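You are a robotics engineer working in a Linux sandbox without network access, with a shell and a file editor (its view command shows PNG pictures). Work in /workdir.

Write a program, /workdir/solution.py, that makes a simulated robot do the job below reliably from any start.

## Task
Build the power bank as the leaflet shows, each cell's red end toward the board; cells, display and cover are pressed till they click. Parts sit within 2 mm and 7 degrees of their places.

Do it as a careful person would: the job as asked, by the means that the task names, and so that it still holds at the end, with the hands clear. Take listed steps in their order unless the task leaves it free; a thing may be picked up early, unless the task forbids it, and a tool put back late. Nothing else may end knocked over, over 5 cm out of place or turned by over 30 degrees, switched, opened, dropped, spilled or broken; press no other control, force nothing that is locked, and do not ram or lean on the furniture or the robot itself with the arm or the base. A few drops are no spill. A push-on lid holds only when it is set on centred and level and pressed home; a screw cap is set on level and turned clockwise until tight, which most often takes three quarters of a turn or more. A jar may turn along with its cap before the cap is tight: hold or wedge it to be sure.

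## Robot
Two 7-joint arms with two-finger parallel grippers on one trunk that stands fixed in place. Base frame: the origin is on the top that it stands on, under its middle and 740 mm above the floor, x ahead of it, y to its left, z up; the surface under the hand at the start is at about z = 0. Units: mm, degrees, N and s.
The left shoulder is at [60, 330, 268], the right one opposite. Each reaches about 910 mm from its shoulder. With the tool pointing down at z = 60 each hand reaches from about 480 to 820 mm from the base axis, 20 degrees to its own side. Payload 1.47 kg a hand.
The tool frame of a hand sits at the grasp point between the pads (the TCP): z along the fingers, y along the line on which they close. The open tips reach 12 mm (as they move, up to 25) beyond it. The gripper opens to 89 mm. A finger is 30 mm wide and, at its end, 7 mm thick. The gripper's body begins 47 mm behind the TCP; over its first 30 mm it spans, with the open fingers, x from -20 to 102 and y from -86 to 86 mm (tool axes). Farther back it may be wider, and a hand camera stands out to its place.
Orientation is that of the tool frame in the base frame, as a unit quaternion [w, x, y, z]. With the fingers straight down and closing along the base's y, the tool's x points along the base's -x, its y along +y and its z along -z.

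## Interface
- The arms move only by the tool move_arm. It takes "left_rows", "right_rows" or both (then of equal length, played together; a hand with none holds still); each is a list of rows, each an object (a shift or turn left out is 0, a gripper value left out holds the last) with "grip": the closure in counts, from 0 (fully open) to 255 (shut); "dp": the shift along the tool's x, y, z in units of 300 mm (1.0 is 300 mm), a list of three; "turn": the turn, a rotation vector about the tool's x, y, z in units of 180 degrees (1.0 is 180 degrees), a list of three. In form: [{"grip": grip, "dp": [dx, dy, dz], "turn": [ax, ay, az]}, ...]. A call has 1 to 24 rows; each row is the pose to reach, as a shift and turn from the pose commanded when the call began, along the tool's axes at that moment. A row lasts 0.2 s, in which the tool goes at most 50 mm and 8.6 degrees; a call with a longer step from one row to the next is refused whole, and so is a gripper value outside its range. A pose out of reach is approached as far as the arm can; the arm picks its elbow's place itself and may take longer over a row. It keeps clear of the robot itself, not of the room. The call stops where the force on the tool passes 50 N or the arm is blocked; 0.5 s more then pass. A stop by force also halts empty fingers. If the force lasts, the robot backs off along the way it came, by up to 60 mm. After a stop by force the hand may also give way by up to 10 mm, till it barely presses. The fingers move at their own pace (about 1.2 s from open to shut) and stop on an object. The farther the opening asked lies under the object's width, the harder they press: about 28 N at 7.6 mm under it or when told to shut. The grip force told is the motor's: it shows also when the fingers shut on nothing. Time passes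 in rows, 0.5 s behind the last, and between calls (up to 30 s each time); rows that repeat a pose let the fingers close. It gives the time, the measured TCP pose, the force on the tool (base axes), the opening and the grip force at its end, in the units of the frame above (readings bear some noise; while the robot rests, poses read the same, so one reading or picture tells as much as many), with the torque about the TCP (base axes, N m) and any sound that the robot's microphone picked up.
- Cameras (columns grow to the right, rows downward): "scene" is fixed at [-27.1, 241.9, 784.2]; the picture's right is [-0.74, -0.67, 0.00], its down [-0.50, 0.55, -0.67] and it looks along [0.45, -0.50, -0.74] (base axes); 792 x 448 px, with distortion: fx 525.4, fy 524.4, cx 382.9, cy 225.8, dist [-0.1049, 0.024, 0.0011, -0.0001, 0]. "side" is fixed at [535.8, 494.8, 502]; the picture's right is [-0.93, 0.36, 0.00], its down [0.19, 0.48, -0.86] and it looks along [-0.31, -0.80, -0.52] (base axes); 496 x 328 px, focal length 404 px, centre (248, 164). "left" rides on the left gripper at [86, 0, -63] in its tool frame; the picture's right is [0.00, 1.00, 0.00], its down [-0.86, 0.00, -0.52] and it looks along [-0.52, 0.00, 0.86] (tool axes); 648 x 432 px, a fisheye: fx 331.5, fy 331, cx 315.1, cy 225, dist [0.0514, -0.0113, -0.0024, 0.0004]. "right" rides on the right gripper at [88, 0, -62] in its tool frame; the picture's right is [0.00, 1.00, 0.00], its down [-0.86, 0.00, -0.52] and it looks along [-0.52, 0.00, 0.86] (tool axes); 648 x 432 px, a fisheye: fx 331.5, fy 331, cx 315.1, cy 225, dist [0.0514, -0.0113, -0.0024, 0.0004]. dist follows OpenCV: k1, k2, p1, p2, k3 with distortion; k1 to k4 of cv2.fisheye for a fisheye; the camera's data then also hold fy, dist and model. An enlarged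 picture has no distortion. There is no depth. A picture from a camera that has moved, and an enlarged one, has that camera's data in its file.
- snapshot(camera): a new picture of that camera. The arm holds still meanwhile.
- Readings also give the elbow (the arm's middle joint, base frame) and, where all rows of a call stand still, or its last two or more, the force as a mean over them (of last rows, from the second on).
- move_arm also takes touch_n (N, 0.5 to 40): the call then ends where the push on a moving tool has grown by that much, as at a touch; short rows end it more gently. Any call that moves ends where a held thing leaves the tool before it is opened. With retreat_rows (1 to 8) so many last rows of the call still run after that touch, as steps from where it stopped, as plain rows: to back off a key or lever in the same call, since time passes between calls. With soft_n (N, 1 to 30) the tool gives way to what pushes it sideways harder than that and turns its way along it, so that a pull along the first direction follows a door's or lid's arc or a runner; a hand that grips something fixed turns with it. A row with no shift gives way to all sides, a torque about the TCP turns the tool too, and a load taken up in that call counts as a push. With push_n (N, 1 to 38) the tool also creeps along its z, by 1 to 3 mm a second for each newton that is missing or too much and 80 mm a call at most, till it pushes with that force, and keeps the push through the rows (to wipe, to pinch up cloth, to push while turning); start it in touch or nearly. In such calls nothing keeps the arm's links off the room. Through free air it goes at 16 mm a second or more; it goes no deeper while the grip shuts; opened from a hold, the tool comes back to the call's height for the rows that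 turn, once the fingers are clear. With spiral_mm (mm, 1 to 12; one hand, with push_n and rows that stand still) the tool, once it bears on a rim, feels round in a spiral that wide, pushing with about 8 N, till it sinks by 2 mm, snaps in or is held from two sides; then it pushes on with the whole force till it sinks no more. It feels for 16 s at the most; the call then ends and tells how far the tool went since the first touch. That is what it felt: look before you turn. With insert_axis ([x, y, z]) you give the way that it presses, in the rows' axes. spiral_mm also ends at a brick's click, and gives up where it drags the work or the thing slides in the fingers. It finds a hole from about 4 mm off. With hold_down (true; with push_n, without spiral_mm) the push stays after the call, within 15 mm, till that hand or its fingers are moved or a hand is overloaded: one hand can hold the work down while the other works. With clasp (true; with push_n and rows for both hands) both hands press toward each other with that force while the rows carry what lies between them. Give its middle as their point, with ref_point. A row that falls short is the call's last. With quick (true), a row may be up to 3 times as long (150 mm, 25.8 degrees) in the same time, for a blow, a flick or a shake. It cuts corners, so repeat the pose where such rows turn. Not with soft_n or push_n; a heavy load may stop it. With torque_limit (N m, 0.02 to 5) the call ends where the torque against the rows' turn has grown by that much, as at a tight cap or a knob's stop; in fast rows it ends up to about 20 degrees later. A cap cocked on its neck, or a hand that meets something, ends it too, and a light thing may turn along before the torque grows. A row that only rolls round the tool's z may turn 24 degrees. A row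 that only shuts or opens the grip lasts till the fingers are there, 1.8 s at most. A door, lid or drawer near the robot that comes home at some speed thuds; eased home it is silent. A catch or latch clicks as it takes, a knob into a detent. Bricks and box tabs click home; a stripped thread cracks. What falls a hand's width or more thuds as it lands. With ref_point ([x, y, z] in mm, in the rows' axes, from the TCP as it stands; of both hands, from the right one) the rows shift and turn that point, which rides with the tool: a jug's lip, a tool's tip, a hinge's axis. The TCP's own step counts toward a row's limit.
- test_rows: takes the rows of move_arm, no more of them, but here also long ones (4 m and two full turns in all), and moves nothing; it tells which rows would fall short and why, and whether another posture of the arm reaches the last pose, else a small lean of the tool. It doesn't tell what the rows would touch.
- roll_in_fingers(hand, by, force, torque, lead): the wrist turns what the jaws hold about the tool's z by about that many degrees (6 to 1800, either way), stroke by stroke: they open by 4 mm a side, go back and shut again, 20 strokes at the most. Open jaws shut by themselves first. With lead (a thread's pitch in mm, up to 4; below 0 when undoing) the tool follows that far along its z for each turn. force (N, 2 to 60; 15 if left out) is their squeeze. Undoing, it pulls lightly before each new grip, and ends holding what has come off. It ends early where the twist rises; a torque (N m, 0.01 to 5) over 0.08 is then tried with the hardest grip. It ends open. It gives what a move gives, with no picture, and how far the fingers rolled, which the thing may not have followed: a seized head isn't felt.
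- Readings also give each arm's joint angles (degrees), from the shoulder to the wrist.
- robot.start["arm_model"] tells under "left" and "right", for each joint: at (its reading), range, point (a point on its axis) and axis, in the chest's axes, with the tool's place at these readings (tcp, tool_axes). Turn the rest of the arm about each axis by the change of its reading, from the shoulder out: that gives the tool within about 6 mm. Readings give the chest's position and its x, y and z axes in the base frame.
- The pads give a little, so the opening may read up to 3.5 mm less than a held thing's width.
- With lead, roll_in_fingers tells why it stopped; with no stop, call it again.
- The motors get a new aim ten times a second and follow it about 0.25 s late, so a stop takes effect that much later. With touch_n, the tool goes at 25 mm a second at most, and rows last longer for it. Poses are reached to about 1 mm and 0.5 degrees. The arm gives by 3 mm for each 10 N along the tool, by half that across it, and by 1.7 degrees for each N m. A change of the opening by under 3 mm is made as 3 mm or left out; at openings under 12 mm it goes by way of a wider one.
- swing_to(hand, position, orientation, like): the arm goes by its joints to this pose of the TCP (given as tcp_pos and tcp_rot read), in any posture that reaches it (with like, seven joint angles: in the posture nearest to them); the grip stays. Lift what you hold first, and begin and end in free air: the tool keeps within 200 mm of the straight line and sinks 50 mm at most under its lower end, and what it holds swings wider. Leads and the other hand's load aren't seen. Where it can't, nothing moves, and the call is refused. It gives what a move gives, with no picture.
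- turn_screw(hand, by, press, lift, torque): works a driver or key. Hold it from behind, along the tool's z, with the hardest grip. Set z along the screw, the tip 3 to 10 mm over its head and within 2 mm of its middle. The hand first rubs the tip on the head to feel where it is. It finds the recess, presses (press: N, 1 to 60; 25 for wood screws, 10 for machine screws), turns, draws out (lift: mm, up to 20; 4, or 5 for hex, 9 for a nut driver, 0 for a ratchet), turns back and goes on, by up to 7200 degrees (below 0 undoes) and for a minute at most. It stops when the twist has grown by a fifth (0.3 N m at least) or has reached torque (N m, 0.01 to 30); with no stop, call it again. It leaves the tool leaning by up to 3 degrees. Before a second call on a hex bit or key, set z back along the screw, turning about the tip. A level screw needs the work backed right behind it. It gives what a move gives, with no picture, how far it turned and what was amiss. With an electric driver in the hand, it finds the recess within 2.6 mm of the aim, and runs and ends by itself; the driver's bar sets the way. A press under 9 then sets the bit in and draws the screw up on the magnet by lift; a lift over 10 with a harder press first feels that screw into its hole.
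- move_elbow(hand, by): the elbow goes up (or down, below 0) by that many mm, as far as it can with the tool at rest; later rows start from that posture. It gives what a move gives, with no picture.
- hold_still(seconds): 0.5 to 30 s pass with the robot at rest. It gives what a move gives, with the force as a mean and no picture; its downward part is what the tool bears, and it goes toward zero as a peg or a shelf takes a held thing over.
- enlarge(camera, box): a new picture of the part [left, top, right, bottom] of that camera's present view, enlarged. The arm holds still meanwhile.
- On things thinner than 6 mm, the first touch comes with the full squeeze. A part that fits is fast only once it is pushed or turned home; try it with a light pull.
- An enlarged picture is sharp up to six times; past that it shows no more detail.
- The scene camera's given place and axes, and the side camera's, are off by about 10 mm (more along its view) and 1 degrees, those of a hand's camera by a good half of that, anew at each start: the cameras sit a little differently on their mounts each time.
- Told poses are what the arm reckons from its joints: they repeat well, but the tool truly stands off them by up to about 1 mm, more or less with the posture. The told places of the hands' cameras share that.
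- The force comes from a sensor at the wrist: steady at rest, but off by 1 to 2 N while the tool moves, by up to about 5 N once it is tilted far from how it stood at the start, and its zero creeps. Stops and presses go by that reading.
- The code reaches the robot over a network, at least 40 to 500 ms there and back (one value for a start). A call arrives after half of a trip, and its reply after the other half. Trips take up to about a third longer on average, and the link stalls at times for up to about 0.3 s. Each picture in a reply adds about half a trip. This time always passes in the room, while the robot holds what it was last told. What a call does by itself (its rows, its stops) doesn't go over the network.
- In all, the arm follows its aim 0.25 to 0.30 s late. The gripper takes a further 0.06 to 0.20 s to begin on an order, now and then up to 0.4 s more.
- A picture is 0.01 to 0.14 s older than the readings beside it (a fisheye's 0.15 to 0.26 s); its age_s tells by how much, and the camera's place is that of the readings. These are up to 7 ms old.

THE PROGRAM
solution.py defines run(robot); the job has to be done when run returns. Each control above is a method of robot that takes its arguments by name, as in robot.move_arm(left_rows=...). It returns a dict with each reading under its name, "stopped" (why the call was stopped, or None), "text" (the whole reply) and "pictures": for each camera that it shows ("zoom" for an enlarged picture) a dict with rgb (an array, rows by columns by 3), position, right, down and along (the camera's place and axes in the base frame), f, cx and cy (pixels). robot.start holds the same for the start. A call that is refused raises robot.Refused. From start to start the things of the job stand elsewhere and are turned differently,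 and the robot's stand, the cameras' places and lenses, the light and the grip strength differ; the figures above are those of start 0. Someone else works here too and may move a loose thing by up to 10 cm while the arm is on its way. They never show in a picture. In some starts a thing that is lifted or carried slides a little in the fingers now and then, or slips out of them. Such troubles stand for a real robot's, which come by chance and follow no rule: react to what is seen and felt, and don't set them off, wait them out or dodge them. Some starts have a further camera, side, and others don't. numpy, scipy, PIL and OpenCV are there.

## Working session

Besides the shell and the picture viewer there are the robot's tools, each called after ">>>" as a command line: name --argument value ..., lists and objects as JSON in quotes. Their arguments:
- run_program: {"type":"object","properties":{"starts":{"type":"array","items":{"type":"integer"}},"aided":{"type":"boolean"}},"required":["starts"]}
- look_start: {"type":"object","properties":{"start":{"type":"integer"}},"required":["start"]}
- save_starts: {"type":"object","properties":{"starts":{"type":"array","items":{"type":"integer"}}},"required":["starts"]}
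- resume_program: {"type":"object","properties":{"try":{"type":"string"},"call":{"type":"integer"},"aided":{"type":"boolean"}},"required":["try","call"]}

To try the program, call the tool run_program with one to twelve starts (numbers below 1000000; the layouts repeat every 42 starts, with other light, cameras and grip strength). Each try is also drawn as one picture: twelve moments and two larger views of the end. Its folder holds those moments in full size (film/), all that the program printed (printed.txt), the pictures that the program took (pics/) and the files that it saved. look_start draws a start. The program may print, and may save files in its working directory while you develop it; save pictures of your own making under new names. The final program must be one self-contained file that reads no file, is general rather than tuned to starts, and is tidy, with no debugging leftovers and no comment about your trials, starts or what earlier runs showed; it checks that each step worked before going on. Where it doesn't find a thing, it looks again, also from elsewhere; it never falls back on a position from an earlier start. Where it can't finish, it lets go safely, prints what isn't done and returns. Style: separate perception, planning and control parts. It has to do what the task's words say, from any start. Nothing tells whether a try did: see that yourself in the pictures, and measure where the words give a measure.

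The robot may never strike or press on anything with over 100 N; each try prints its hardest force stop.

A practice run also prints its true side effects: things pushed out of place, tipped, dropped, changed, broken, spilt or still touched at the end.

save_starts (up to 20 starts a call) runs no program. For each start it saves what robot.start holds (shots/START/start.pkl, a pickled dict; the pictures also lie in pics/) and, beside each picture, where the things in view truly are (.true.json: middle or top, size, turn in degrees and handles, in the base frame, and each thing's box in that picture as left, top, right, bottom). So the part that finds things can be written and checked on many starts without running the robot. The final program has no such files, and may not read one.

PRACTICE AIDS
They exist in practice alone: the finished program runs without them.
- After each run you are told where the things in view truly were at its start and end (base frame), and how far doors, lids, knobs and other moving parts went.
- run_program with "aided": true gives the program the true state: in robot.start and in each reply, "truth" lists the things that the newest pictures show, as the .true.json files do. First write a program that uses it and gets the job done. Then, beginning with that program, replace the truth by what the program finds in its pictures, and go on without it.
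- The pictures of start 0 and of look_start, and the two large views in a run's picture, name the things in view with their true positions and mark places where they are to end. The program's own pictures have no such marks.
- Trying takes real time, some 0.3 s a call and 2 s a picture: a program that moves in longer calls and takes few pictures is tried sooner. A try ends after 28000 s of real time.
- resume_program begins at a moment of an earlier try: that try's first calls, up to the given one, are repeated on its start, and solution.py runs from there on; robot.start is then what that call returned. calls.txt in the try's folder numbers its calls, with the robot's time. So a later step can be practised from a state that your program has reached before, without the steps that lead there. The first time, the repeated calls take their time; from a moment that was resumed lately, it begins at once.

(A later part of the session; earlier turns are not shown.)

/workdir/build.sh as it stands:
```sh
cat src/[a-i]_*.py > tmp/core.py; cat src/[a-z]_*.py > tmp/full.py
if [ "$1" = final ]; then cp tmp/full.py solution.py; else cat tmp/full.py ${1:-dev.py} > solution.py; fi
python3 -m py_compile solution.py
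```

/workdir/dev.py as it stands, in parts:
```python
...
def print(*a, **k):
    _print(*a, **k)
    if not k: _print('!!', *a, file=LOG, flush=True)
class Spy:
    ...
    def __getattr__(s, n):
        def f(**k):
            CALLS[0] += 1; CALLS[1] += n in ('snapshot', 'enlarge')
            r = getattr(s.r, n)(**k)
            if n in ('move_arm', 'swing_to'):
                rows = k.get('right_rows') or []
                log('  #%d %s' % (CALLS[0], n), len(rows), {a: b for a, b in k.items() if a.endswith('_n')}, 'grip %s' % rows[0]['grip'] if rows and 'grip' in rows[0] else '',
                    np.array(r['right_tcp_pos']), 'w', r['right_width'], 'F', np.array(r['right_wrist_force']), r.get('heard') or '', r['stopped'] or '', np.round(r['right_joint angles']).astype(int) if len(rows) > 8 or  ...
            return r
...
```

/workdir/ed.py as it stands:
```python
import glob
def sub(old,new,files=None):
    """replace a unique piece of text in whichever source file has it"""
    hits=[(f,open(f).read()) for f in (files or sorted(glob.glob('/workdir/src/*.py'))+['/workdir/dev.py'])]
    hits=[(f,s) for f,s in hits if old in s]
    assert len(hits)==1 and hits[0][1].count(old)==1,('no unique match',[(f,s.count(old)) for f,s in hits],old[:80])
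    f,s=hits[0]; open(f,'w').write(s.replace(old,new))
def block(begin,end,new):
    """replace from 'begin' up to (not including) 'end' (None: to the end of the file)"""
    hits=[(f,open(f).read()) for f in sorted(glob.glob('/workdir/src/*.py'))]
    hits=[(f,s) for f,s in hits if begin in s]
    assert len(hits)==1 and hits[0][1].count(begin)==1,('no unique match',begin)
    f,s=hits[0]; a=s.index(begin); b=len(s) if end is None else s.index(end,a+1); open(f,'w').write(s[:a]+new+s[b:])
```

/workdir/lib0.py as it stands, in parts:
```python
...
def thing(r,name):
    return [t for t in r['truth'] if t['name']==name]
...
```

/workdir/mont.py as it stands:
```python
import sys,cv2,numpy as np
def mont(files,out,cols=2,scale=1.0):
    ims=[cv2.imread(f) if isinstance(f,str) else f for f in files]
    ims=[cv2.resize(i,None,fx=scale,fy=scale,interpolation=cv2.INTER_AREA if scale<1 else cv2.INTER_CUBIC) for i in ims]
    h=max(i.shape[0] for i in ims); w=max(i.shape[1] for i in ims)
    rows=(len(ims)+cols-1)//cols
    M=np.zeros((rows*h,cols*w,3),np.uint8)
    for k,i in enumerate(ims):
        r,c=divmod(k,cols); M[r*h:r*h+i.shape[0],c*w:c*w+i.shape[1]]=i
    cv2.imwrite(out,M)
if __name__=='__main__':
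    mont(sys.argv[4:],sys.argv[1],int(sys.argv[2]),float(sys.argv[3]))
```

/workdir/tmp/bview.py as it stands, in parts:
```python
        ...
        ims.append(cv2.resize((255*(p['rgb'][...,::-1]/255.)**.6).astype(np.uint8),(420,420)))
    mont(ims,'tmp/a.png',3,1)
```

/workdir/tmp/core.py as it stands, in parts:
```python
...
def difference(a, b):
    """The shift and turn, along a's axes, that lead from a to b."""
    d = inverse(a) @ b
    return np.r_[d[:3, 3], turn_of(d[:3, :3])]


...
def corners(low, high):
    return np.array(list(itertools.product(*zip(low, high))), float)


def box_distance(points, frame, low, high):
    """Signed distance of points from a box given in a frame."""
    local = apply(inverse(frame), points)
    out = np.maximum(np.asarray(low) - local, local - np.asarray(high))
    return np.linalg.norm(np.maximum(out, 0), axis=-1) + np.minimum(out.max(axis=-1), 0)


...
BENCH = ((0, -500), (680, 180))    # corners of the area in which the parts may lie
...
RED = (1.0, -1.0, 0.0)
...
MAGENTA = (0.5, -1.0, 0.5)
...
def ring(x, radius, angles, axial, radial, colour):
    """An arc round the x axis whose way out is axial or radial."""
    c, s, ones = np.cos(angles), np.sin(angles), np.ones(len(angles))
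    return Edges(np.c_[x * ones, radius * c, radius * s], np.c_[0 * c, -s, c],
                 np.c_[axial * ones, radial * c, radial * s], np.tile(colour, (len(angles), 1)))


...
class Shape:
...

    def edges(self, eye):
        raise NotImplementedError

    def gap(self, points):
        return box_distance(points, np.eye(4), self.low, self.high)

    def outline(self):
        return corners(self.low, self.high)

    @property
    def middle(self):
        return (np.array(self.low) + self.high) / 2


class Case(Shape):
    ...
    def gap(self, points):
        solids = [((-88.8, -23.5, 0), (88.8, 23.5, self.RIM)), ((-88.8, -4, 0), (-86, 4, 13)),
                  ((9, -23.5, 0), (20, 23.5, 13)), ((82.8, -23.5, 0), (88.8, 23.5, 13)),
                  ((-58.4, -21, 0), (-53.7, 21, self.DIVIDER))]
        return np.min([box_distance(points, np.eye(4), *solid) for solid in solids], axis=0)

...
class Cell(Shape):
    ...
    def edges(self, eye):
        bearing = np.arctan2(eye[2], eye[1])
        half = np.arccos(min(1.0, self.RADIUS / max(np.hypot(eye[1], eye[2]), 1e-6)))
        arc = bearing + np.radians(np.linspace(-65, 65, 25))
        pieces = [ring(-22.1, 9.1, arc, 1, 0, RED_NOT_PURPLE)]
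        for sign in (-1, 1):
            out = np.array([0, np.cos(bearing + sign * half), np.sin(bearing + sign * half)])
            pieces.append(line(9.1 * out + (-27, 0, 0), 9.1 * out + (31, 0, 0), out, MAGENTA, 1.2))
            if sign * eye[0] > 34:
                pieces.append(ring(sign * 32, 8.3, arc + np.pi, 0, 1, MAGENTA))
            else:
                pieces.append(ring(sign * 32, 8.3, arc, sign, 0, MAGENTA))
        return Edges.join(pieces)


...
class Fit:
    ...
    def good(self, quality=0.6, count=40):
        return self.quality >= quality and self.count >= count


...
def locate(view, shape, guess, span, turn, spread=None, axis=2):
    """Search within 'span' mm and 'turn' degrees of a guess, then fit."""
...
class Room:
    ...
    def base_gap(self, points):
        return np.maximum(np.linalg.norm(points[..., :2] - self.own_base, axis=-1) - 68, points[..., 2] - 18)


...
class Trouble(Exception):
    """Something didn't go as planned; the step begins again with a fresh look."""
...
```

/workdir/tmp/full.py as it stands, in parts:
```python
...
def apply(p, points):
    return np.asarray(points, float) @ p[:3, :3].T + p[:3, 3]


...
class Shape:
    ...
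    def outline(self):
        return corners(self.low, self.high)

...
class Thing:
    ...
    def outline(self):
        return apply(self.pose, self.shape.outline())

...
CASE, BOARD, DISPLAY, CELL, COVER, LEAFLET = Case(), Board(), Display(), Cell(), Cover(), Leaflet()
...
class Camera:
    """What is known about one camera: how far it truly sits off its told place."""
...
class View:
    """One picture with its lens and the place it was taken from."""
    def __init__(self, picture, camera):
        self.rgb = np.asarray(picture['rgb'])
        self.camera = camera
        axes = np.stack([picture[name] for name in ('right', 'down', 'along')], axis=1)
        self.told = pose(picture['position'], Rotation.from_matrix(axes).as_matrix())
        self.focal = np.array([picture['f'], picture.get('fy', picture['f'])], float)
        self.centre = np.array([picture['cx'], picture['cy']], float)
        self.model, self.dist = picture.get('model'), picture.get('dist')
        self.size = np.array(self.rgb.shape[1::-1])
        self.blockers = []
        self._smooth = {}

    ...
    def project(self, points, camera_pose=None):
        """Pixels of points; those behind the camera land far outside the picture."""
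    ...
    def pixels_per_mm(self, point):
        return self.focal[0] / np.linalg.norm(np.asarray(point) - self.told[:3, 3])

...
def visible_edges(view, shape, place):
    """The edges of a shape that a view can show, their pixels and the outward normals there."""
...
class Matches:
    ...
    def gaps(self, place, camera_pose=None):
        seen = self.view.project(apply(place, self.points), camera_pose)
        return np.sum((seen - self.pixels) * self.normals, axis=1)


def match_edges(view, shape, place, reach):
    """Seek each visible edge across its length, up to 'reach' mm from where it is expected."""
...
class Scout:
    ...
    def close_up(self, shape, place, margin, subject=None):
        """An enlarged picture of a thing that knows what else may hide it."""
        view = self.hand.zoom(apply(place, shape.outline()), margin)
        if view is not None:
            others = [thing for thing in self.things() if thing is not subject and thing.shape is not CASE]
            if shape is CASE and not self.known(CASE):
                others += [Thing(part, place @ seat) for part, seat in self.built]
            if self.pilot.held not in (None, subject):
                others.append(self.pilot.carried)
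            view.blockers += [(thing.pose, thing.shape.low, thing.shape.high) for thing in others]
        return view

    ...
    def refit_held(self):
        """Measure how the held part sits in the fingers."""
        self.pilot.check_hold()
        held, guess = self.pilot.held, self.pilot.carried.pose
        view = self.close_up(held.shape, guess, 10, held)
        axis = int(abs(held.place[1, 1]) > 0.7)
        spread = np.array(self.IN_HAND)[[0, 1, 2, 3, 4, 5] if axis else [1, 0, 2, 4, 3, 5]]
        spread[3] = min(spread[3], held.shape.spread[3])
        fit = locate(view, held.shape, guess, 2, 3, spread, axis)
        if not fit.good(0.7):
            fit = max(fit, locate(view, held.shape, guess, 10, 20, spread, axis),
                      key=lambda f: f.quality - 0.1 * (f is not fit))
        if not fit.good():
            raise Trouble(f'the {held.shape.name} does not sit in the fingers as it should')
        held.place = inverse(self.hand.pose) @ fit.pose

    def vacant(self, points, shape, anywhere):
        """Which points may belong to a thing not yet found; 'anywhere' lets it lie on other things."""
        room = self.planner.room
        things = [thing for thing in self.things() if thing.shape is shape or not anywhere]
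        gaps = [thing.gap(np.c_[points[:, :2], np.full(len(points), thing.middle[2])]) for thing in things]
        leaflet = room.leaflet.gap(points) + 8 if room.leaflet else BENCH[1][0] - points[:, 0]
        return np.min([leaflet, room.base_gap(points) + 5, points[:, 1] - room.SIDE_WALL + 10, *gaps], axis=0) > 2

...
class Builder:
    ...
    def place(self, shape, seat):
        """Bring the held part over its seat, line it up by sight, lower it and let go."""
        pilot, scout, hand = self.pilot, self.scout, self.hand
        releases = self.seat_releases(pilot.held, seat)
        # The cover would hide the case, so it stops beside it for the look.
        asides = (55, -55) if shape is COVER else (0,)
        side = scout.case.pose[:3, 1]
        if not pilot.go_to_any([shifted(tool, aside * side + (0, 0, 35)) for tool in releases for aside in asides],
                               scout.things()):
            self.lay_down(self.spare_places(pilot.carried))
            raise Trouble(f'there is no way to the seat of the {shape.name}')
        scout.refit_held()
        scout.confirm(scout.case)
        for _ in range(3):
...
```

```bash
cd /workdir; grep -v "^  #.*move_arm [0-9]* {}  " runs/021_start23/log.txt | cut -c1-190 | sed -n '18,400p'
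```

```text
  #29 swing_to 0 {}  [335.2 -49.5  99.9] w 88.8 F [-0.2 -0.4  0.2]   [ 34  -2  11 143   1  39  -1] [ 31.  -3.  15. 143.   1.  39.  -1.]
> sweep
  snapshot p12 (300.2 -90.9 299.9 | 180.0 -0.1 45.2)
  fit p13 scan cover span 8 q 1.00 n 356 (453.3 -136.0 3.0 | -0.2 0.0 -89.8) d [ 0.9  2.9  1.5 -0.2  0.   3.2]
  fit p14 scan cell span 8 q 0.93 n 171 (264.1 -169.5 10.4 | 0.0 0.2 -93.9) d [-1.2 -0.4 -0.1 -0.   0.2  4. ]
  fit p15 scan cell span 8 q 0.85 n 171 (180.8 -103.0 6.3 | -0.0 0.6 -38.5) d [-0.4 -3.8 -4.2 -0.   0.6  4.8]
  fit p16 scan cell span 8 q 0.77 n 171 (255.7 -256.6 9.1 | -0.0 0.3 14.8) d [ 0.4 -4.2 -1.4 -0.   0.3  3.3]
  fit p17 scan cell span 8 q 0.69 n 171 (436.7 -391.6 8.0 | 0.1 2.5 -152.5) d [ 0.   5.9 -2.5  0.   2.5  0.1]
  fit p18 scan board span 8 q 1.00 n 166 (284.8 102.5 1.0 | -1.6 -2.3 -105.0) d [-2.5  0.5 -6.  -1.5 -2.4  5. ]
  fit p19 scan display span 8 q 0.20 n 122 (463.3 -374.6 -0.9 | 1.4 1.7 97.4) d [-15.6   2.3  -7.9   1.5   1.5 -11. ]
  fit p20 scan display span 8 q 0.15 n 212 (448.9 -356.0 7.9 | -0.4 3.6 -142.7) d [ -0.1   2.5   0.9   0.1   3.7 -15.2]
  fit p21 scan display span 8 q 0.18 n 210 (455.9 -357.2 9.7 | 0.7 -0.8 171.7) d [ 1.3  2.4  2.7  0.7 -0.8  2.2]
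< sweep 2.9s leaflet 0.00 (632.5 -83.4 0.0 | 0.0 0.0 -93.7)
  #42 swing_to 0 {}  [334.6 -50.  100.1] w 88.8 F [-0.2 -0.2  0. ]   [ -4  -4  49 143   5  39  -4] [ -5.  -4.  50. 143.   5.  39.  -4.]
> sweep
  snapshot p22 (368.4 -186.2 320.0 | 180.0 -45.2 25.0)
  fit p23 scan display span 8 q 0.17 n 212 (769.1 34.0 6.6 | 1.3 0.4 27.4) d [-3.8  1.8 -0.4  1.3  0.5  6.4]
  fit p24 scan display span 8 q 0.41 n 212 (776.0 51.6 8.4 | -0.6 0.5 166.8) d [-0.6 -1.4  1.4 -0.7  0.5  6.1]
  fit p25 scan display span 8 q 1.00 n 212 (358.6 78.5 8.7 | 0.3 -0.3 -105.7) d [ 0.9 -0.7  1.7  0.3 -0.2  4.4]
< sweep 1.1s leaflet 0.85 (627.4 -86.5 0.0 | 0.0 0.0 -92.7)
> fetch board
> plan board(284.8 102.5 1.0 | -1.6 -2.3 -105.0)
< plan 0.2s cost 0 open 47.0 swing False (286.8 107.2 27.6 | -178.4 2.3 75.0)
  #48 move_arm 1 {} grip 120 [ 368.6 -186.5  319.8] w 47.2 F [-0.7  0.2  0. ]    
  fit p26 refit board span 3 q 0.35 n 198 (288.2 105.8 4.7 | -2.5 8.8 -107.8) d [-3.9  2.3  3.9 -0.8 11.2 -2.3]
  fit p26 refit board span 12 q 1.00 n 198 (286.6 98.6 8.2 | -0.1 0.5 -105.7) d [ 3.6  2.6  7.1  1.4  2.8 -0.6]
> plan board(286.6 98.6 8.2 | -0.1 0.5 -105.7)
< plan 0.1s cost 0 open 47.0 swing False (287.7 102.2 35.0 | -179.9 -0.5 74.3)
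  #52 move_arm 9 {'touch_n': 4.0}  [287.6 101.5  34.9] w 47.2 F [ 0.2 -0.6 -0.2]   [ 23  27  39 124 -28  37   7] 
  #53 move_arm 1 {} grip 178 [287.4 102.   35.2] w 36.0 F [ 0.3 -0.4  0.4]    
< fetch 0.5s 
> place board
  fit p27 refit_held board span 2 q 0.92 n 122 (360.8 -67.2 46.7 | 0.1 -4.5 -89.8) d [ 1.3 -0.5  0.4  0.1 -4.2  0.4]
  fit p28 refit case span 3 q 0.95 n 329 (361.5 -136.4 2.8 | 0.1 0.0 -89.8) d [-0.2  0.1 -0.1  0.1 -0.   0. ]
  fit p29 refit_held board span 2 q 0.90 n 124 (361.5 -64.9 19.5 | -0.1 0.4 -89.8) d [ 0.5  0.1  0.2  0.  -0.1 -0.1]
  fit p30 refit case span 3 q 0.95 n 221 (361.8 -136.2 2.7 | 0.1 0.0 -89.7) d [-0.1  0.3 -0.1  0.   0.   0. ]
  #62 move_arm 3 {'touch_n': 4.0}  [361.9 -61.7  39. ] w 36.0 F [ 0.  -1.3  0.7]    
  #63 move_arm 1 {} grip 139 [361.8 -61.6  38.9] w 40.0 F [-0.2 -0.5  0. ]    
  fit p31 refit board span 3 q 0.88 n 198 (362.0 -65.4 9.1 | 2.5 0.6 -88.8) d [ 0.7  0.5 -0.6  2.4  0.5  0.9]
  fit p32 refit case span 3 q 0.96 n 553 (361.6 -136.2 2.6 | 0.0 0.1 -89.7) d [-0.1 -0.2 -0.  -0.1  0.   0. ]
rests_on board [ 0.8  0.7 -0.6  2.4  0.5  0.9] True
< place 0.5s 
rests_on board [ 0.8  0.7 -0.6  2.4  0.5  0.9] True
> press_home board(362.0 -65.4 9.1 | 2.5 0.6 -88.8)
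< press_home 0.0s 
> fetch display
> plan display(358.6 78.5 8.7 | 0.3 -0.3 -105.7)
< plan 0.2s cost 0 open 35.0 swing False (358.5 78.6 36.5 | 179.7 0.3 74.3)
  #67 move_arm 1 {} grip 155 [361.7 -65.5  83.6] w 35.2 F [ 0.1 -0.7  0.2]    
  fit p33 refit display span 3 q 1.00 n 212 (358.1 78.9 9.2 | 0.1 0.1 -105.5) d [-0.2 -0.6  0.6 -0.2  0.4  0.2]
> plan display(358.1 78.9 9.2 | 0.1 0.1 -105.5)
< plan 0.2s cost 0 open 35.0 swing False (358.0 78.8 37.1 | 179.9 -0.1 74.5)
  #71 move_arm 9 {'touch_n': 4.0}  [358.4  79.1  37.1] w 35.2 F [ 0.1 -0.8  0.3]   [ 16  30  39 119 -29  41   0] 
  #72 move_arm 1 {} grip 212 [358.4  79.3  37.3] w 24.0 F [ 0.1 -0.7  0.1]    
< fetch 0.5s 
> place display
  fit p34 refit_held display span 2 q 1.00 n 165 (362.3 -69.9 50.6 | -0.2 0.4 -88.7) d [-0.4 -0.5  0.4 -0.3  0.1  0.1]
  fit p35 refit case span 3 q 0.99 n 323 (361.5 -136.1 2.8 | 0.1 0.1 -89.7) d [-0.1 -0.1  0.1  0.   0.   0. ]
  fit p36 refit_held display span 2 q 1.00 n 165 (361.6 -70.3 24.1 | -0.1 -0.2 -88.7) d [ 0.3  0.3 -0.1 -0.1 -0.2 -0.1]
  fit p37 refit case span 3 q 0.98 n 176 (361.7 -136.1 2.8 | 0.1 0.1 -89.8) d [-0.   0.1  0.  -0.  -0.  -0. ]
  #81 move_arm 4 {'touch_n': 4.0}  [362.2 -70.1  43.1] w 24.0 F [-0.5 -0.8  2.3]    
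  #82 move_arm 1 {} grip 173 [362.3 -70.2  42.2] w 29.2 F [-0.3 -1.3  0.9]    
  fit p38 refit display span 3 q 1.00 n 185 (362.3 -70.3 15.2 | 0.1 0.2 -88.9) d [ 0.2  0.2 -0.7  0.   0.2 -0.1]
  fit p39 refit case span 3 q 0.97 n 443 (361.7 -136.4 2.7 | 0.0 0.1 -89.9) d [ 0.3  0.  -0.1 -0.1  0.  -0.1]
rests_on display [-0.1  0.   0.5  0.1  0.1  0. ] True
< place 0.4s 
rests_on display [-0.1  0.   0.5  0.1  0.1  0. ] True
> press_home display(362.3 -70.3 15.2 | 0.1 0.2 -88.9)
  #86 move_arm 1 {} grip 255 [362.6 -70.   87.7] w 0.0 F [-0.3 -1.1  0.2]    
  #89 move_arm 9 {'touch_n': 14}  [362.7 -69.9  48. ] w 0.0 F [ 0.4 -0.5  0.7] snap stopped in row 7 (right hand): the force on the tool changed by as much as was asked; the commanded pose n
< press_home 0.3s 
> fetch cell
> plan cell(264.1 -169.5 10.4 | 0.0 0.2 -93.9)
< plan 0.2s cost 0 open 29.4 swing False (264.0 -169.6 30.8 | 180.0 -0.2 86.1)
  #91 move_arm 1 {} grip 171 [361.8 -70.9  88.9] w 28.8 F [ 0.1 -0.3  0.1]    
  fit p40 refit cell span 3 q 0.98 n 171 (263.3 -170.4 9.1 | 0.0 -0.0 -93.8) d [ 1.  -0.7 -1.2 -0.  -0.3  0.1]
> plan cell(263.3 -170.4 9.1 | 0.0 -0.0 -93.8)
< plan 0.2s cost 0 open 29.4 swing False (263.3 -170.4 29.6 | 180.0 0.0 86.2)
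  #95 move_arm 9 {'touch_n': 4.0}  [ 263.9 -170.7   30. ] w 28.8 F [ 0.1 -0.3  0.5]   [ -2 -18  50 170  33  25 -70] 
  #96 move_arm 1 {} grip 228 [ 263.5 -171.    29.6] w 18.0 F [-0.2 -0.4  0.3]    
< fetch 0.6s 
> place cell
  fit p41 refit_held cell span 2 q 0.92 n 106 (350.4 -113.3 56.1 | 0.2 -0.1 -89.7) d [-2.1 -0.9  0.9  0.  -0.1 -0. ]
  fit p42 refit case span 3 q 0.93 n 274 (362.1 -135.9 2.8 | -0.1 -0.0 -90.0) d [-0.5  0.4  0.1 -0.1 -0.1 -0.2]
  fit p43 refit_held cell span 2 q 0.93 n 98 (350.6 -115.8 27.8 | -0.2 -0.2 -89.6) d [ 1.1  0.5  0.2  0.  -0.1  0.1]
  fit p44 refit case span 3 q 0.93 n 272 (362.1 -136.4 2.6 | -0.1 0.1 -90.0) d [ 0.5  0.  -0.2  0.   0.1  0. ]
  #105 move_arm 3 {'touch_n': 4.0}  [ 351.9 -116.8   40. ] w 18.0 F [-0.2 -0.8  0.8]  stopped in row 3 (right hand): the force on the tool changed by as much as was asked; the commanded pose
  #106 move_arm 1 {} grip 189 [ 351.7 -116.9   40. ] w 22.8 F [-0.2 -0.9  0.6]    
  fit p45 refit cell span 3 q 0.87 n 171 (351.1 -115.5 20.3 | -0.1 -0.0 -90.2) d [-0.  -0.1  0.4 -0.  -0.1 -0.1]
  fit p46 refit case span 3 q 0.88 n 329 (362.2 -137.1 2.5 | 0.0 0.2 -90.0) d [ 0.7  0.1 -0.1  0.1  0.2 -0. ]
rests_on cell [-0.8 -0.1  6.4 -0.1 -0.2 -0.1] True
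< place 0.5s 
rests_on cell [-0.8 -0.1  6.4 -0.1 -0.2 -0.1] True
> press_home cell(351.1 -115.5 20.3 | -0.1 -0.0 -90.2)
  #110 move_arm 1 {} grip 255 [ 351.  -117.3   85.1] w 0.0 F [-0.3 -0.4  0.1]    
  #113 move_arm 12 {'touch_n': 15}  [ 353.1 -115.8   47.4] w 0.0 F [ 0.3 -0.3  2.7] snap stopped in row 12 (right hand): the force on the tool changed by as much as was asked; the commanded 
< press_home 0.3s 
> fetch cell
> plan cell(255.7 -256.6 9.1 | -0.0 0.3 14.8)
< plan 0.2s cost 3 open 29.4 swing False (263.6 -254.6 29.5 | 180.0 0.3 14.8)
  #115 move_arm 1 {} grip 171 [ 352.  -117.8   95.4] w 28.8 F [-0.1 -0.6  0.1]    
  fit p47 refit cell span 3 q 0.99 n 171 (255.3 -257.5 9.1 | 0.0 0.6 15.1) d [-0.6 -0.8  0.   0.   0.4  0.3]
> plan cell(255.3 -257.5 9.1 | 0.0 0.6 15.1)
< plan 0.3s cost 3 open 29.4 swing False (263.3 -255.4 29.5 | -180.0 0.6 15.1)
  #119 move_arm 9 {'touch_n': 4.0}  [ 263.2 -255.9   29.3] w 28.8 F [ 0.2 -0.3  0.2]   [  0 -25  31 178  28  27 -12] 
  #120 move_arm 1 {} grip 228 [ 263.2 -256.    29.3] w 18.0 F [ 0.2 -0.5  0.2]    
< fetch 0.6s 
> place cell
  fit p48 refit_held cell span 2 q 0.86 n 96 (373.0 -113.6 60.8 | 0.1 2.8 -89.6) d [-1.7 -0.6 -2.1 -0.   2.4  0.1]
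  fit p49 refit case span 3 q 0.97 n 403 (362.4 -135.8 2.8 | 0.0 0.2 -90.0) d [-1.3  0.2  0.3  0.  -0.1 -0. ]
  fit p50 refit_held cell span 2 q 0.85 n 94 (372.8 -115.9 34.8 | -0.1 -0.8 -90.1) d [-0.4  0.3  1.1 -0.  -0.7  0.1]
  fit p51 refit case span 3 q 0.97 n 381 (362.3 -135.8 2.9 | 0.1 0.2 -90.0) d [-0.1 -0.   0.1  0.   0.  -0. ]
  #129 move_arm 4 {'touch_n': 4.0}  [ 373.3 -124.4   48.2] w 18.0 F [-0.1 -0.7 -0.1]    
  #130 move_arm 1 {} grip 189 [ 373.3 -124.4   48.2] w 23.2 F [ 0.  -0.9  0.3]    
  fit p52 refit cell span 3 q 0.96 n 171 (372.6 -115.8 21.5 | 0.1 -3.8 -89.4) d [ 0.7 -0.7  1.3  0.  -4.   0.7]
  fit p53 refit case span 3 q 0.97 n 479 (362.1 -135.9 3.1 | 0.1 0.3 -90.0) d [ 0.2 -0.2  0.2  0.   0.1  0. ]
rests_on cell [ 0.5 -0.5  7.1  0.  -4.1  0.7] True
< place 0.5s 
rests_on cell [ 0.5 -0.5  7.1  0.  -4.1  0.7] True
> press_home cell(372.6 -115.8 21.5 | 0.1 -3.8 -89.4)
  #134 move_arm 1 {} grip 255 [ 373.9 -123.    93.3] w 0.0 F [-0.2 -0.7  0.1]    
  #137 move_arm 12 {'touch_n': 15}  [ 375.1 -115.1   47.5] w 0.0 F [ 1.  -0.9  1.2] snap stopped in row 11 (right hand): the force on the tool changed by as much as was asked; the commanded 
< press_home 0.4s 
> fetch cell
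> plan cell(180.8 -103.0 6.3 | -0.0 0.6 -38.5)
< plan 0.2s cost 0 open 29.4 swing False (181.0 -103.2 26.7 | 180.0 0.6 -38.5)
  #139 move_arm 1 {} grip 171 [ 369.7 -116.1   95.3] w 28.8 F [ 0.1 -0.9 -0.6]    
  fit p54 refit cell span 3 q 0.99 n 171 (181.9 -102.5 9.2 | 0.0 0.9 -38.1) d [0.5 1.1 2.9 0.  0.2 0.3]
> plan cell(181.9 -102.5 9.2 | 0.0 0.9 -38.1)
< plan 0.2s cost 0 open 29.4 swing False (182.1 -102.7 29.6 | -180.0 0.9 -38.1)
  #143 move_arm 9 {'touch_n': 4.0}  [ 182.5 -102.3   30.1] w 28.8 F [-0.3 -0.8  0.7]   [ 15 -21  57 169  42  28  71] 
  #144 move_arm 1 {} grip 228 [ 182.5 -102.3   30.1] w 18.0 F [ 0.  -0.8  0.8]    
< fetch 0.4s 
> place cell
  fit p55 refit_held cell span 2 q 0.55 n 133 (351.3 -185.6 56.0 | 0.6 -0.6 -89.6) d [ 1.  -1.2  0.   0.  -0.9  0.1]
  fit p55 refit_held cell span 10 q 0.48 n 104 (352.5 -180.3 48.7 | 1.0 16.8 -87.9) d [-4.3 -0.  -7.3  0.1 16.6  1.5]
!! cell: the cell does not sit in the fingers as it should
> place cell
  fit p56 refit_held cell span 2 q 0.73 n 102 (349.7 -186.9 54.6 | 0.2 -0.6 -90.1) d [ 0.2 -0.6  0.1  0.  -0.8  0.1]
  fit p57 refit case span 3 q 0.94 n 167 (362.3 -135.7 3.1 | 0.0 0.1 -90.0) d [-0.3  0.2  0.  -0.1 -0.1 -0. ]
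  fit p58 refit_held cell span 2 q 0.79 n 101 (351.3 -184.8 28.5 | -0.4 0.5 -90.1) d [ 0.   0.2 -0.1 -0.   0.  -0. ]
  fit p59 refit case span 3 q 0.96 n 170 (362.1 -135.9 3.0 | 0.0 0.1 -90.0) d [ 0.3 -0.3 -0.1 -0.  -0.   0. ]
  #155 move_arm 4 {'touch_n': 4.0}  [ 351.4 -186.1   41.4] w 18.0 F [ 0.2 -0.7 -0.2]  stopped in row 4 (right hand): the force on the tool changed by as much as was asked; the commanded pose
  #156 move_arm 1 {} grip 189 [ 351.2 -186.2   41.2] w 23.2 F [-0.1 -0.5  0.3]    
  fit p60 refit cell span 3 q 0.89 n 171 (351.0 -186.3 20.4 | 0.0 0.6 -90.2) d [ 0.3 -0.   0.3 -0.   0.5 -0.2]
  fit p61 refit case span 3 q 0.91 n 340 (362.2 -135.7 3.2 | 0.1 0.2 -90.0) d [-0.2  0.1  0.2  0.1  0.  -0. ]
rests_on cell [ 0.5 -0.1  6.2 -0.1  0.4 -0.2] True
< place 0.5s 
rests_on cell [ 0.5 -0.1  6.2 -0.1  0.4 -0.2] True
> press_home cell(351.0 -186.3 20.4 | 0.0 0.6 -90.2)
  #160 move_arm 1 {} grip 255 [ 351.4 -186.6   86.3] w 0.0 F [ 0.2 -1.   0.3]    
  #163 move_arm 12 {'touch_n': 15}  [ 351.5 -185.4   47.3] w 0.0 F [ 0.3 -0.3  1.8] snap stopped in row 12 (right hand): the force on the tool changed by as much as was asked; the commanded 
< press_home 0.3s 
> fetch cell
> plan cell(436.7 -391.6 8.0 | 0.1 2.5 -152.5)
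< plan 1.4s cost 3 open 29.4 swing True (428.8 -395.7 28.1 | -179.9 2.5 -152.5)
  #166 swing_to 0 {}  [334.9 -50.   99.8] w 0.0 F [ 0.  -0.7  0. ]   [-35 -14  81 142  21  42 -16] [-36. -16.  82. 142.  24.  42. -18.]
  #167 move_arm 1 {} grip 171 [335.1 -50.   99.9] w 28.8 F [ 0.  -0.9  0.1]    
  fit p62 refit cell span 3 q 0.87 n 171 (435.6 -389.5 11.1 | 0.1 4.5 -150.8) d [-0.1 -2.5  3.1 -0.   2.1  1.7]
> plan cell(435.6 -389.5 11.1 | 0.1 4.5 -150.8)
< plan 0.2s cost 0 open 29.4 swing False (434.1 -390.2 31.5 | -179.9 4.5 -150.8)
  #172 move_arm 10 {'touch_n': 4.0}  [ 433.9 -390.4   31.1] w 28.8 F [ 0.8 -0.1 -0.4]   [-107  -34  102  146   63   40   95] 
  #173 move_arm 1 {} grip 228 [ 434.3 -390.3   30.9] w 18.0 F [ 0.2 -0.2 -0.2]    
< fetch 1.7s 
> place cell
  fit p63 refit_held cell span 2 q 0.75 n 102 (373.5 -183.6 59.8 | -7.9 2.1 -90.1) d [-1.4 -0.4 -1.1  0.   1.9  0.7]
  fit p64 refit case span 3 q 1.00 n 94 (362.0 -136.0 3.1 | 0.3 0.2 -90.1) d [ 0.3 -0.2 -0.   0.2  0.  -0. ]
  fit p65 refit_held cell span 2 q 0.76 n 101 (372.9 -187.6 34.7 | -7.8 -2.0 -90.2) d [ 1.7  0.2  1.5 -0.  -2.3 -0.5]
  fit p66 refit case span 3 q 0.95 n 131 (362.0 -135.9 3.1 | 0.3 0.4 -90.0) d [-0.1 -0.  -0.   0.   0.2  0.1]
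  #182 move_arm 4 {'touch_n': 4.0}  [ 376.2 -186.8   45.7] w 18.0 F [ 0.3 -0.6 -0.7]    
  #183 move_arm 1 {} grip 189 [ 376.1 -186.8   45.7] w 22.8 F [ 0.2 -0.6 -0.2]    
  fit p67 refit cell span 3 q 0.88 n 171 (372.8 -187.3 21.3 | 0.3 3.5 -90.2) d [ 1.3 -0.1  1.2  0.   3.2 -0.2]
  fit p68 refit case span 3 q 0.93 n 134 (362.0 -135.9 3.0 | 0.3 0.4 -90.0) d [-0.  -0.  -0.2 -0.   0.1 -0. ]
rests_on cell [ 1.2 -0.1  7.5  0.   3.1 -0.2] True
< place 0.5s 
rests_on cell [ 1.2 -0.1  7.5  0.   3.1 -0.2] True
> press_home cell(372.8 -187.3 21.3 | 0.3 3.5 -90.2)
  #187 move_arm 1 {} grip 255 [ 382.3 -187.5   90.1] w 0.0 F [ 0.4 -0.6 -0.2]    
  #190 move_arm 12 {'touch_n': 15}  [ 373.7 -186.    47.1] w 0.0 F [ 1.  -0.1  1.7] snap stopped in row 11 (right hand): the force on the tool changed by as much as was asked; the commanded 
< press_home 0.3s 
> fetch cover
> plan cover(453.3 -136.0 3.0 | -0.2 0.0 -89.8)
< plan 0.2s cost 0 open 58.0 swing False (453.4 -136.0 29.5 | 179.8 0.0 -89.8)
  #192 move_arm 1 {} grip 89 [ 371.3 -186.8   95. ] w 58.0 F [ 0.5 -0.4 -0.1]    
  fit p69 refit cover span 3 q 0.89 n 358 (453.8 -136.0 2.9 | 0.1 0.2 -89.8) d [ 0.1  0.5 -0.1  0.3  0.2  0. ]
> plan cover(453.8 -136.0 2.9 | 0.1 0.2 -89.8)
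< plan 0.2s cost 0 open 58.0 swing False (453.8 -136.1 29.4 | -179.9 0.2 -89.8)
  #196 move_arm 9 {'touch_n': 4.0}  [ 454.2 -135.9   29.4] w 58.0 F [ 0.4 -0.6 -0.1]   [-87 -38 114 132  53  44  79] 
  #197 move_arm 1 {} grip 146 [ 454.5 -135.7   29.5] w 46.8 F [ 0.5 -0.6  0.4]    
< fetch 0.5s 
> place cover
  fit p70 refit_held cover span 2 q 0.67 n 321 (416.5 -136.3 48.4 | 0.1 0.2 -89.9) d [-0.1 -0.5 -0.7 -0.1 -0.3  0.4]
  fit p70 refit_held cover span 10 q 0.67 n 321 (416.5 -136.3 48.4 | 0.1 0.2 -89.9) d [-0.1 -0.5 -0.7 -0.1 -0.3  0.4]
  fit p71 refit case span 3 q 1.00 n 43 (362.4 -135.8 3.0 | 0.3 0.4 -90.0) d [-0.1  0.4  0.  -0.  -0.   0. ]
  fit p72 refit_held cover span 2 q 0.71 n 320 (362.2 -136.8 22.5 | -0.0 0.2 -89.9) d [ 0.7  0.4 -0.  -0.1  0.  -0.1]
  #205 move_arm 3 {'touch_n': 4.0}  [ 361.8 -135.5   41.5] w 46.8 F [ 0.7 -0.6  0.6]    
  #206 move_arm 1 {} grip 107 [ 361.7 -135.3   41.4] w 51.2 F [ 0.4 -0.6  0.1]    
  fit p73 refit cover span 3 q 0.89 n 358 (361.8 -135.7 13.7 | -0.1 0.2 -89.7) d [-0.1 -0.5 -0.4 -0.4 -0.3  0.3]
rests_on cover [-0.1 -0.5  0.9 -0.4 -0.3  0.3] True
< place 0.4s 
rests_on cover [-0.1 -0.5  0.9 -0.4 -0.3  0.3] True
> press_home cover(361.8 -135.7 13.7 | -0.1 0.2 -89.7)
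  #209 move_arm 1 {} grip 255 [ 361.5 -136.    86.5] w 0.0 F [ 0.5 -0.8  0. ]    
  #212 move_arm 11 {'touch_n': 24}  [ 362.2 -136.5   50.7] w 0.0 F [ 0.4 -1.   0.9] snap stopped in row 8 (right hand): the force on the tool changed by as much as was asked; the commanded p
< press_home 0.3s 
!! The power bank is built.
```

View /workdir/runs/021_start23/film.png

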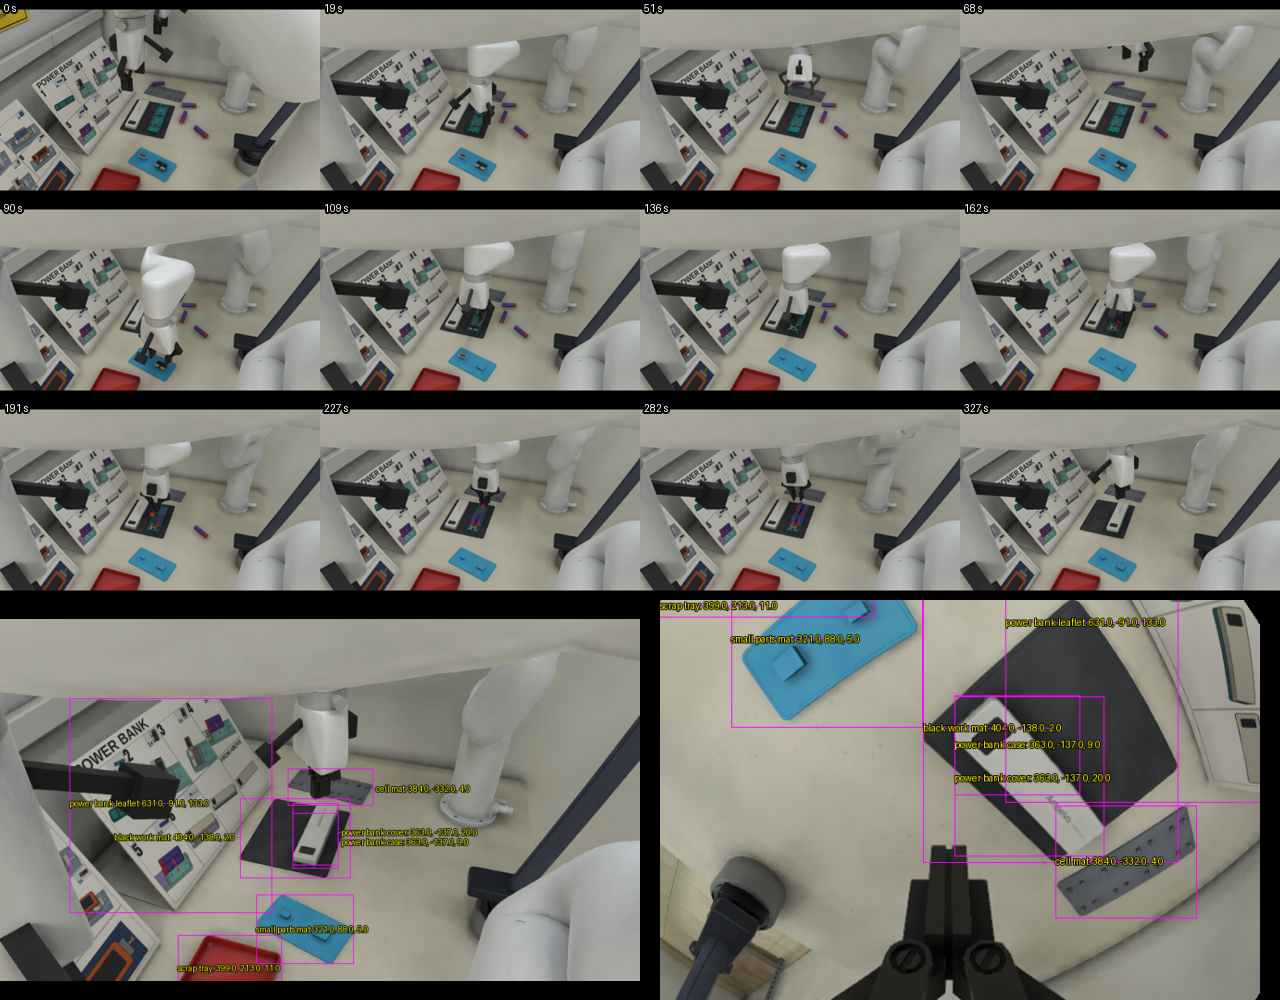

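```bash
cd /workdir && ls runs/021_start23 && cat > tmp/fits.py <<'EOF'
import sys; sys.path.insert(0,'.'); sys.path.insert(0,'tmp')
from full import *
import pickle,glob,os
from mont import mont
np.set_printoptions(precision=2,suppress=True,linewidth=200)
SHP={s.name:s for s in (CASE,BOARD,DISPLAY,CELL,COVER)}
def rundir(r): return glob.glob('runs/%s*'%r)[0] if not os.path.isdir(r) else r
def pics(r): return [f for f in sorted(glob.glob(rundir(r)+'/pics/*.png'),key=lambda f:int(os.path.basename(f).split('_')[0])) if not os.path.basename(f).startswith('000')]
def load(r):
    F=pickle.load(open(rundir(r)+'/fits.pkl','rb')); P=pics(r)
    for f in F: f['file']=P[f['call']] if f['call']<len(P) else None; f['run']=r
    return F
def view(f):
    cam=Camera(); cam.error=f['error']; v=View(dict(f['meta'],rgb=cv2.imread(f['file'])[...,::-1]),cam); v.blockers=list(f['blockers']); return v
def draw(v,sh,pl,size=480,gamma=0.7,crop=1.2):
    im=(255*(v.rgb[...,::-1]/255.)**gamma).astype(np.uint8).copy()
    u=np.clip(v.project(apply(pl,sh.outline())),0,v.size); c=(u.min(0)+u.max(0))/2; h=max((u.max(0)-u.min(0)).max()/2*crop,20)
    if not crop: c=v.size/2; h=v.size.max()/2
    k=size/(2*h); M=np.array([[k,0,size/2-k*c[0]],[0,k,size/2-k*c[1]]]); im=cv2.warpAffine(im,M,(size,size),flags=cv2.INTER_CUBIC)
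    e,px,n=visible_edges(v,sh,pl); m=match_edges(v,sh,pl,0.4); tol=max(0.9,0.25*v.pixels_per_mm(pl[:3,3])); ok={tuple(p) for p in m.points[np.abs(m.gaps(pl))<tol]} if len(m.points) else set()
    for p,q in zip(px,e.points): cv2.circle(im,tuple(np.round((p*k+M[:,2])*16).astype(int).tolist()),14,(0,255,0) if tuple(q) in ok else (0,255,255),-1,cv2.LINE_AA,4)
    return im
def label(im,t): cv2.putText(im,t,(4,16),0,0.5,(255,255,255),3); cv2.putText(im,t,(4,16),0,0.5,(0,0,0),1); return im
if __name__=='__main__':
    ims=[]; crop=1.2
    for a in sys.argv[1:]:
        if a=='full': crop=0; continue
        if '_' in a: F=load(a); continue
        fs=[f for f in F if f['call']==int(a)]
        if not fs: ims.append(label(cv2.resize(cv2.imread(pics(F[0]['run'])[int(a)]),(480,320)),'p'+a)); continue
        f=max(fs,key=lambda f:f['q']); ims.append(label(draw(view(f),SHP[f['shape']],f['pose'],crop=crop),'%s p%s %s q%.2f n%d'%(f['run'],a,f['shape'],f['q'],f['n'])))
    mont(ims,'tmp/a.png',3,1)
EOF
python3 tmp/fits.py 021_ 41 48 55 56 63 27 70 71 26
```

```text
calls.txt
film
film.png
fits.pkl
log.txt
pics
printed.txt
solution.py
```

View /workdir/tmp/a.png

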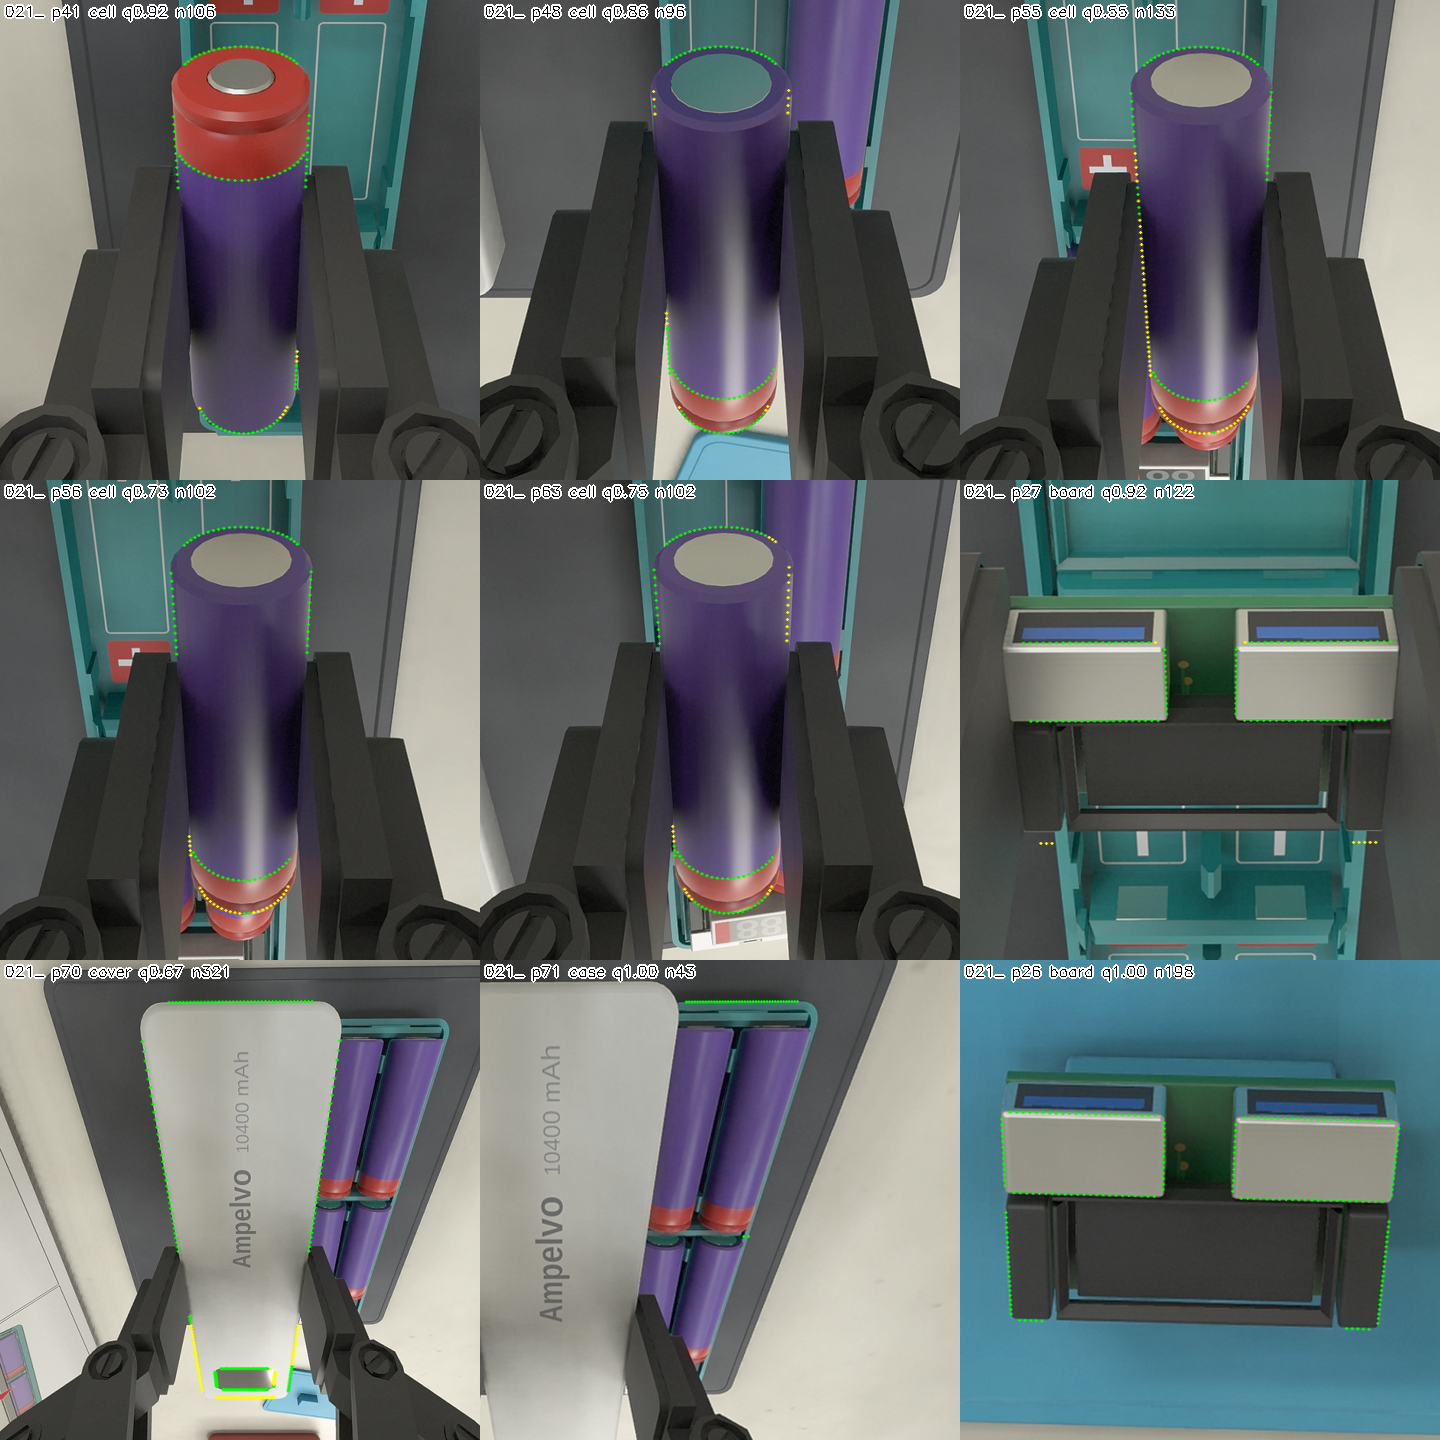

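```bash
cd /workdir && python3 - <<'EOF'
from ed import *
sub('''    def outline(self):
        return corners(self.low, self.high)
''','''    def outline(self):
        return corners(self.low, self.high)

    def solids(self):
        """Boxes that hide what is behind the thing."""
        return [(self.low, self.high)]
''')
sub('''    def edges(self, eye):
        bearing = np.arctan2(eye[2], eye[1])''','''    def solids(self):
        return [((-32.5, -y, -z), (32.5, y, z)) for y, z in ((9, 3.5), (7, 7), (3.5, 9))]

    def edges(self, eye):
        bearing = np.arctan2(eye[2], eye[1])''')
sub('''                pieces.append(ring(sign * 32, 8.3, arc + np.pi, 0, 1, MAGENTA))
''','''                pieces.append(ring(sign * 32, 8.3, arc + np.pi, 0, 1, MAGENTA))
                if sign * eye[0] > 32 + 0.5 * np.hypot(eye[1], eye[2]):
                    radius, colour = (6.6, MAGENTA) if sign > 0 else (4.45, RED)
                    pieces.append(ring(sign * 32.3, radius, np.radians(np.arange(0, 360, 10)), 0, -1, colour))
''')
sub("view.blockers += [(thing.pose, thing.shape.low, thing.shape.high) for thing in others]","view.blockers += [(thing.pose, *box) for thing in others for box in thing.shape.solids()]")
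sub("asides = (55, -55) if","asides = (72, -72) if")
sub('''        if not fit.good():
            raise Trouble(f'the {held.shape.name} does not sit''','''        if not fit.good(0.5):
            raise Trouble(f'the {held.shape.name} does not sit''')
sub("leaflet = room.leaflet.gap(points) + 8 if room.leaflet else BENCH[1][0] - points[:, 0]\n        return np.min([leaflet, room.base_gap(points) + 5, points[:, 1] - room.SIDE_WALL + 10, *gaps], axis=0) > 2",
"if room.leaflet:\n            gaps.append(room.leaflet.gap(points) + 8)\n        bench = box_distance(points, np.eye(4), (*BENCH[0], -99), (*BENCH[1], 99))\n        return np.min([10 - bench, room.base_gap(points) + 5, *gaps], axis=0) > 2")
sub("r['stopped'] or '',","(r['stopped'] or '')[:75].replace('(right hand): the force on the tool changed by as much as was asked','TOUCH')[:60],")
EOF
sh build.sh; cat > tmp/t1.py <<'EOF'
from fits import *
F=load('021_'); ims=[]
for f in F:
    if f['who']=='refit_held' and f['shape']=='cell':
        v=view(f); r=locate(v,CELL,f['guess'],f['span'],f['turn'],f['spread'],f['axis']); print(f['call'],'%.2f %d'%(r.quality,r.count),difference(f['tool'],r.pose)[:3],difference(f['guess'],r.pose)); ims.append(draw(v,CELL,r.pose))
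mont(ims[:6],'tmp/a.png',3,1)
EOF
python3 tmp/t1.py
```

```text
41 0.92 142 [ 2.26 -0.9  20.07] [-1.97 -0.9   0.79  0.   -0.13  0.01]
43 0.93 134 [ 1.08 -0.37 19.98] [ 1.29  0.53 -0.01  0.   -0.11  0.1 ]
48 0.75 134 [-7.54  0.7  20.06] [ 0.25 -0.7   0.22  0.   -0.35  0.16]
50 0.72 131 [-8.39  0.39 19.55] [ 1.01  0.22  2.87 -0.   -3.01  0.09]
55 0.54 169 [ 1.15  1.24 20.7 ] [ 1.15 -1.24  0.25 -0.   -1.31  0.06]
55 0.45 161 [ 2.33  1.11 17.82] [ 2.34 -1.11  3.13 -0.01  0.34 -0.48]
56 0.67 138 [ 0.39  0.57 20.6 ] [ 0.39 -0.57  0.34  0.   -1.32  0.02]
58 0.79 137 [ 0.31  0.4  20.76] [ 0.13  0.17  0.13 -0.   -0.53 -0.02]
63 0.59 139 [-0.46  0.57 19.66] [-0.14 -0.57  0.43  0.   -0.59  0.37]
65 0.70 137 [ 0.13  0.25 19.65] [ 1.77  0.18  1.65  0.01 -2.59 -0.48]
```

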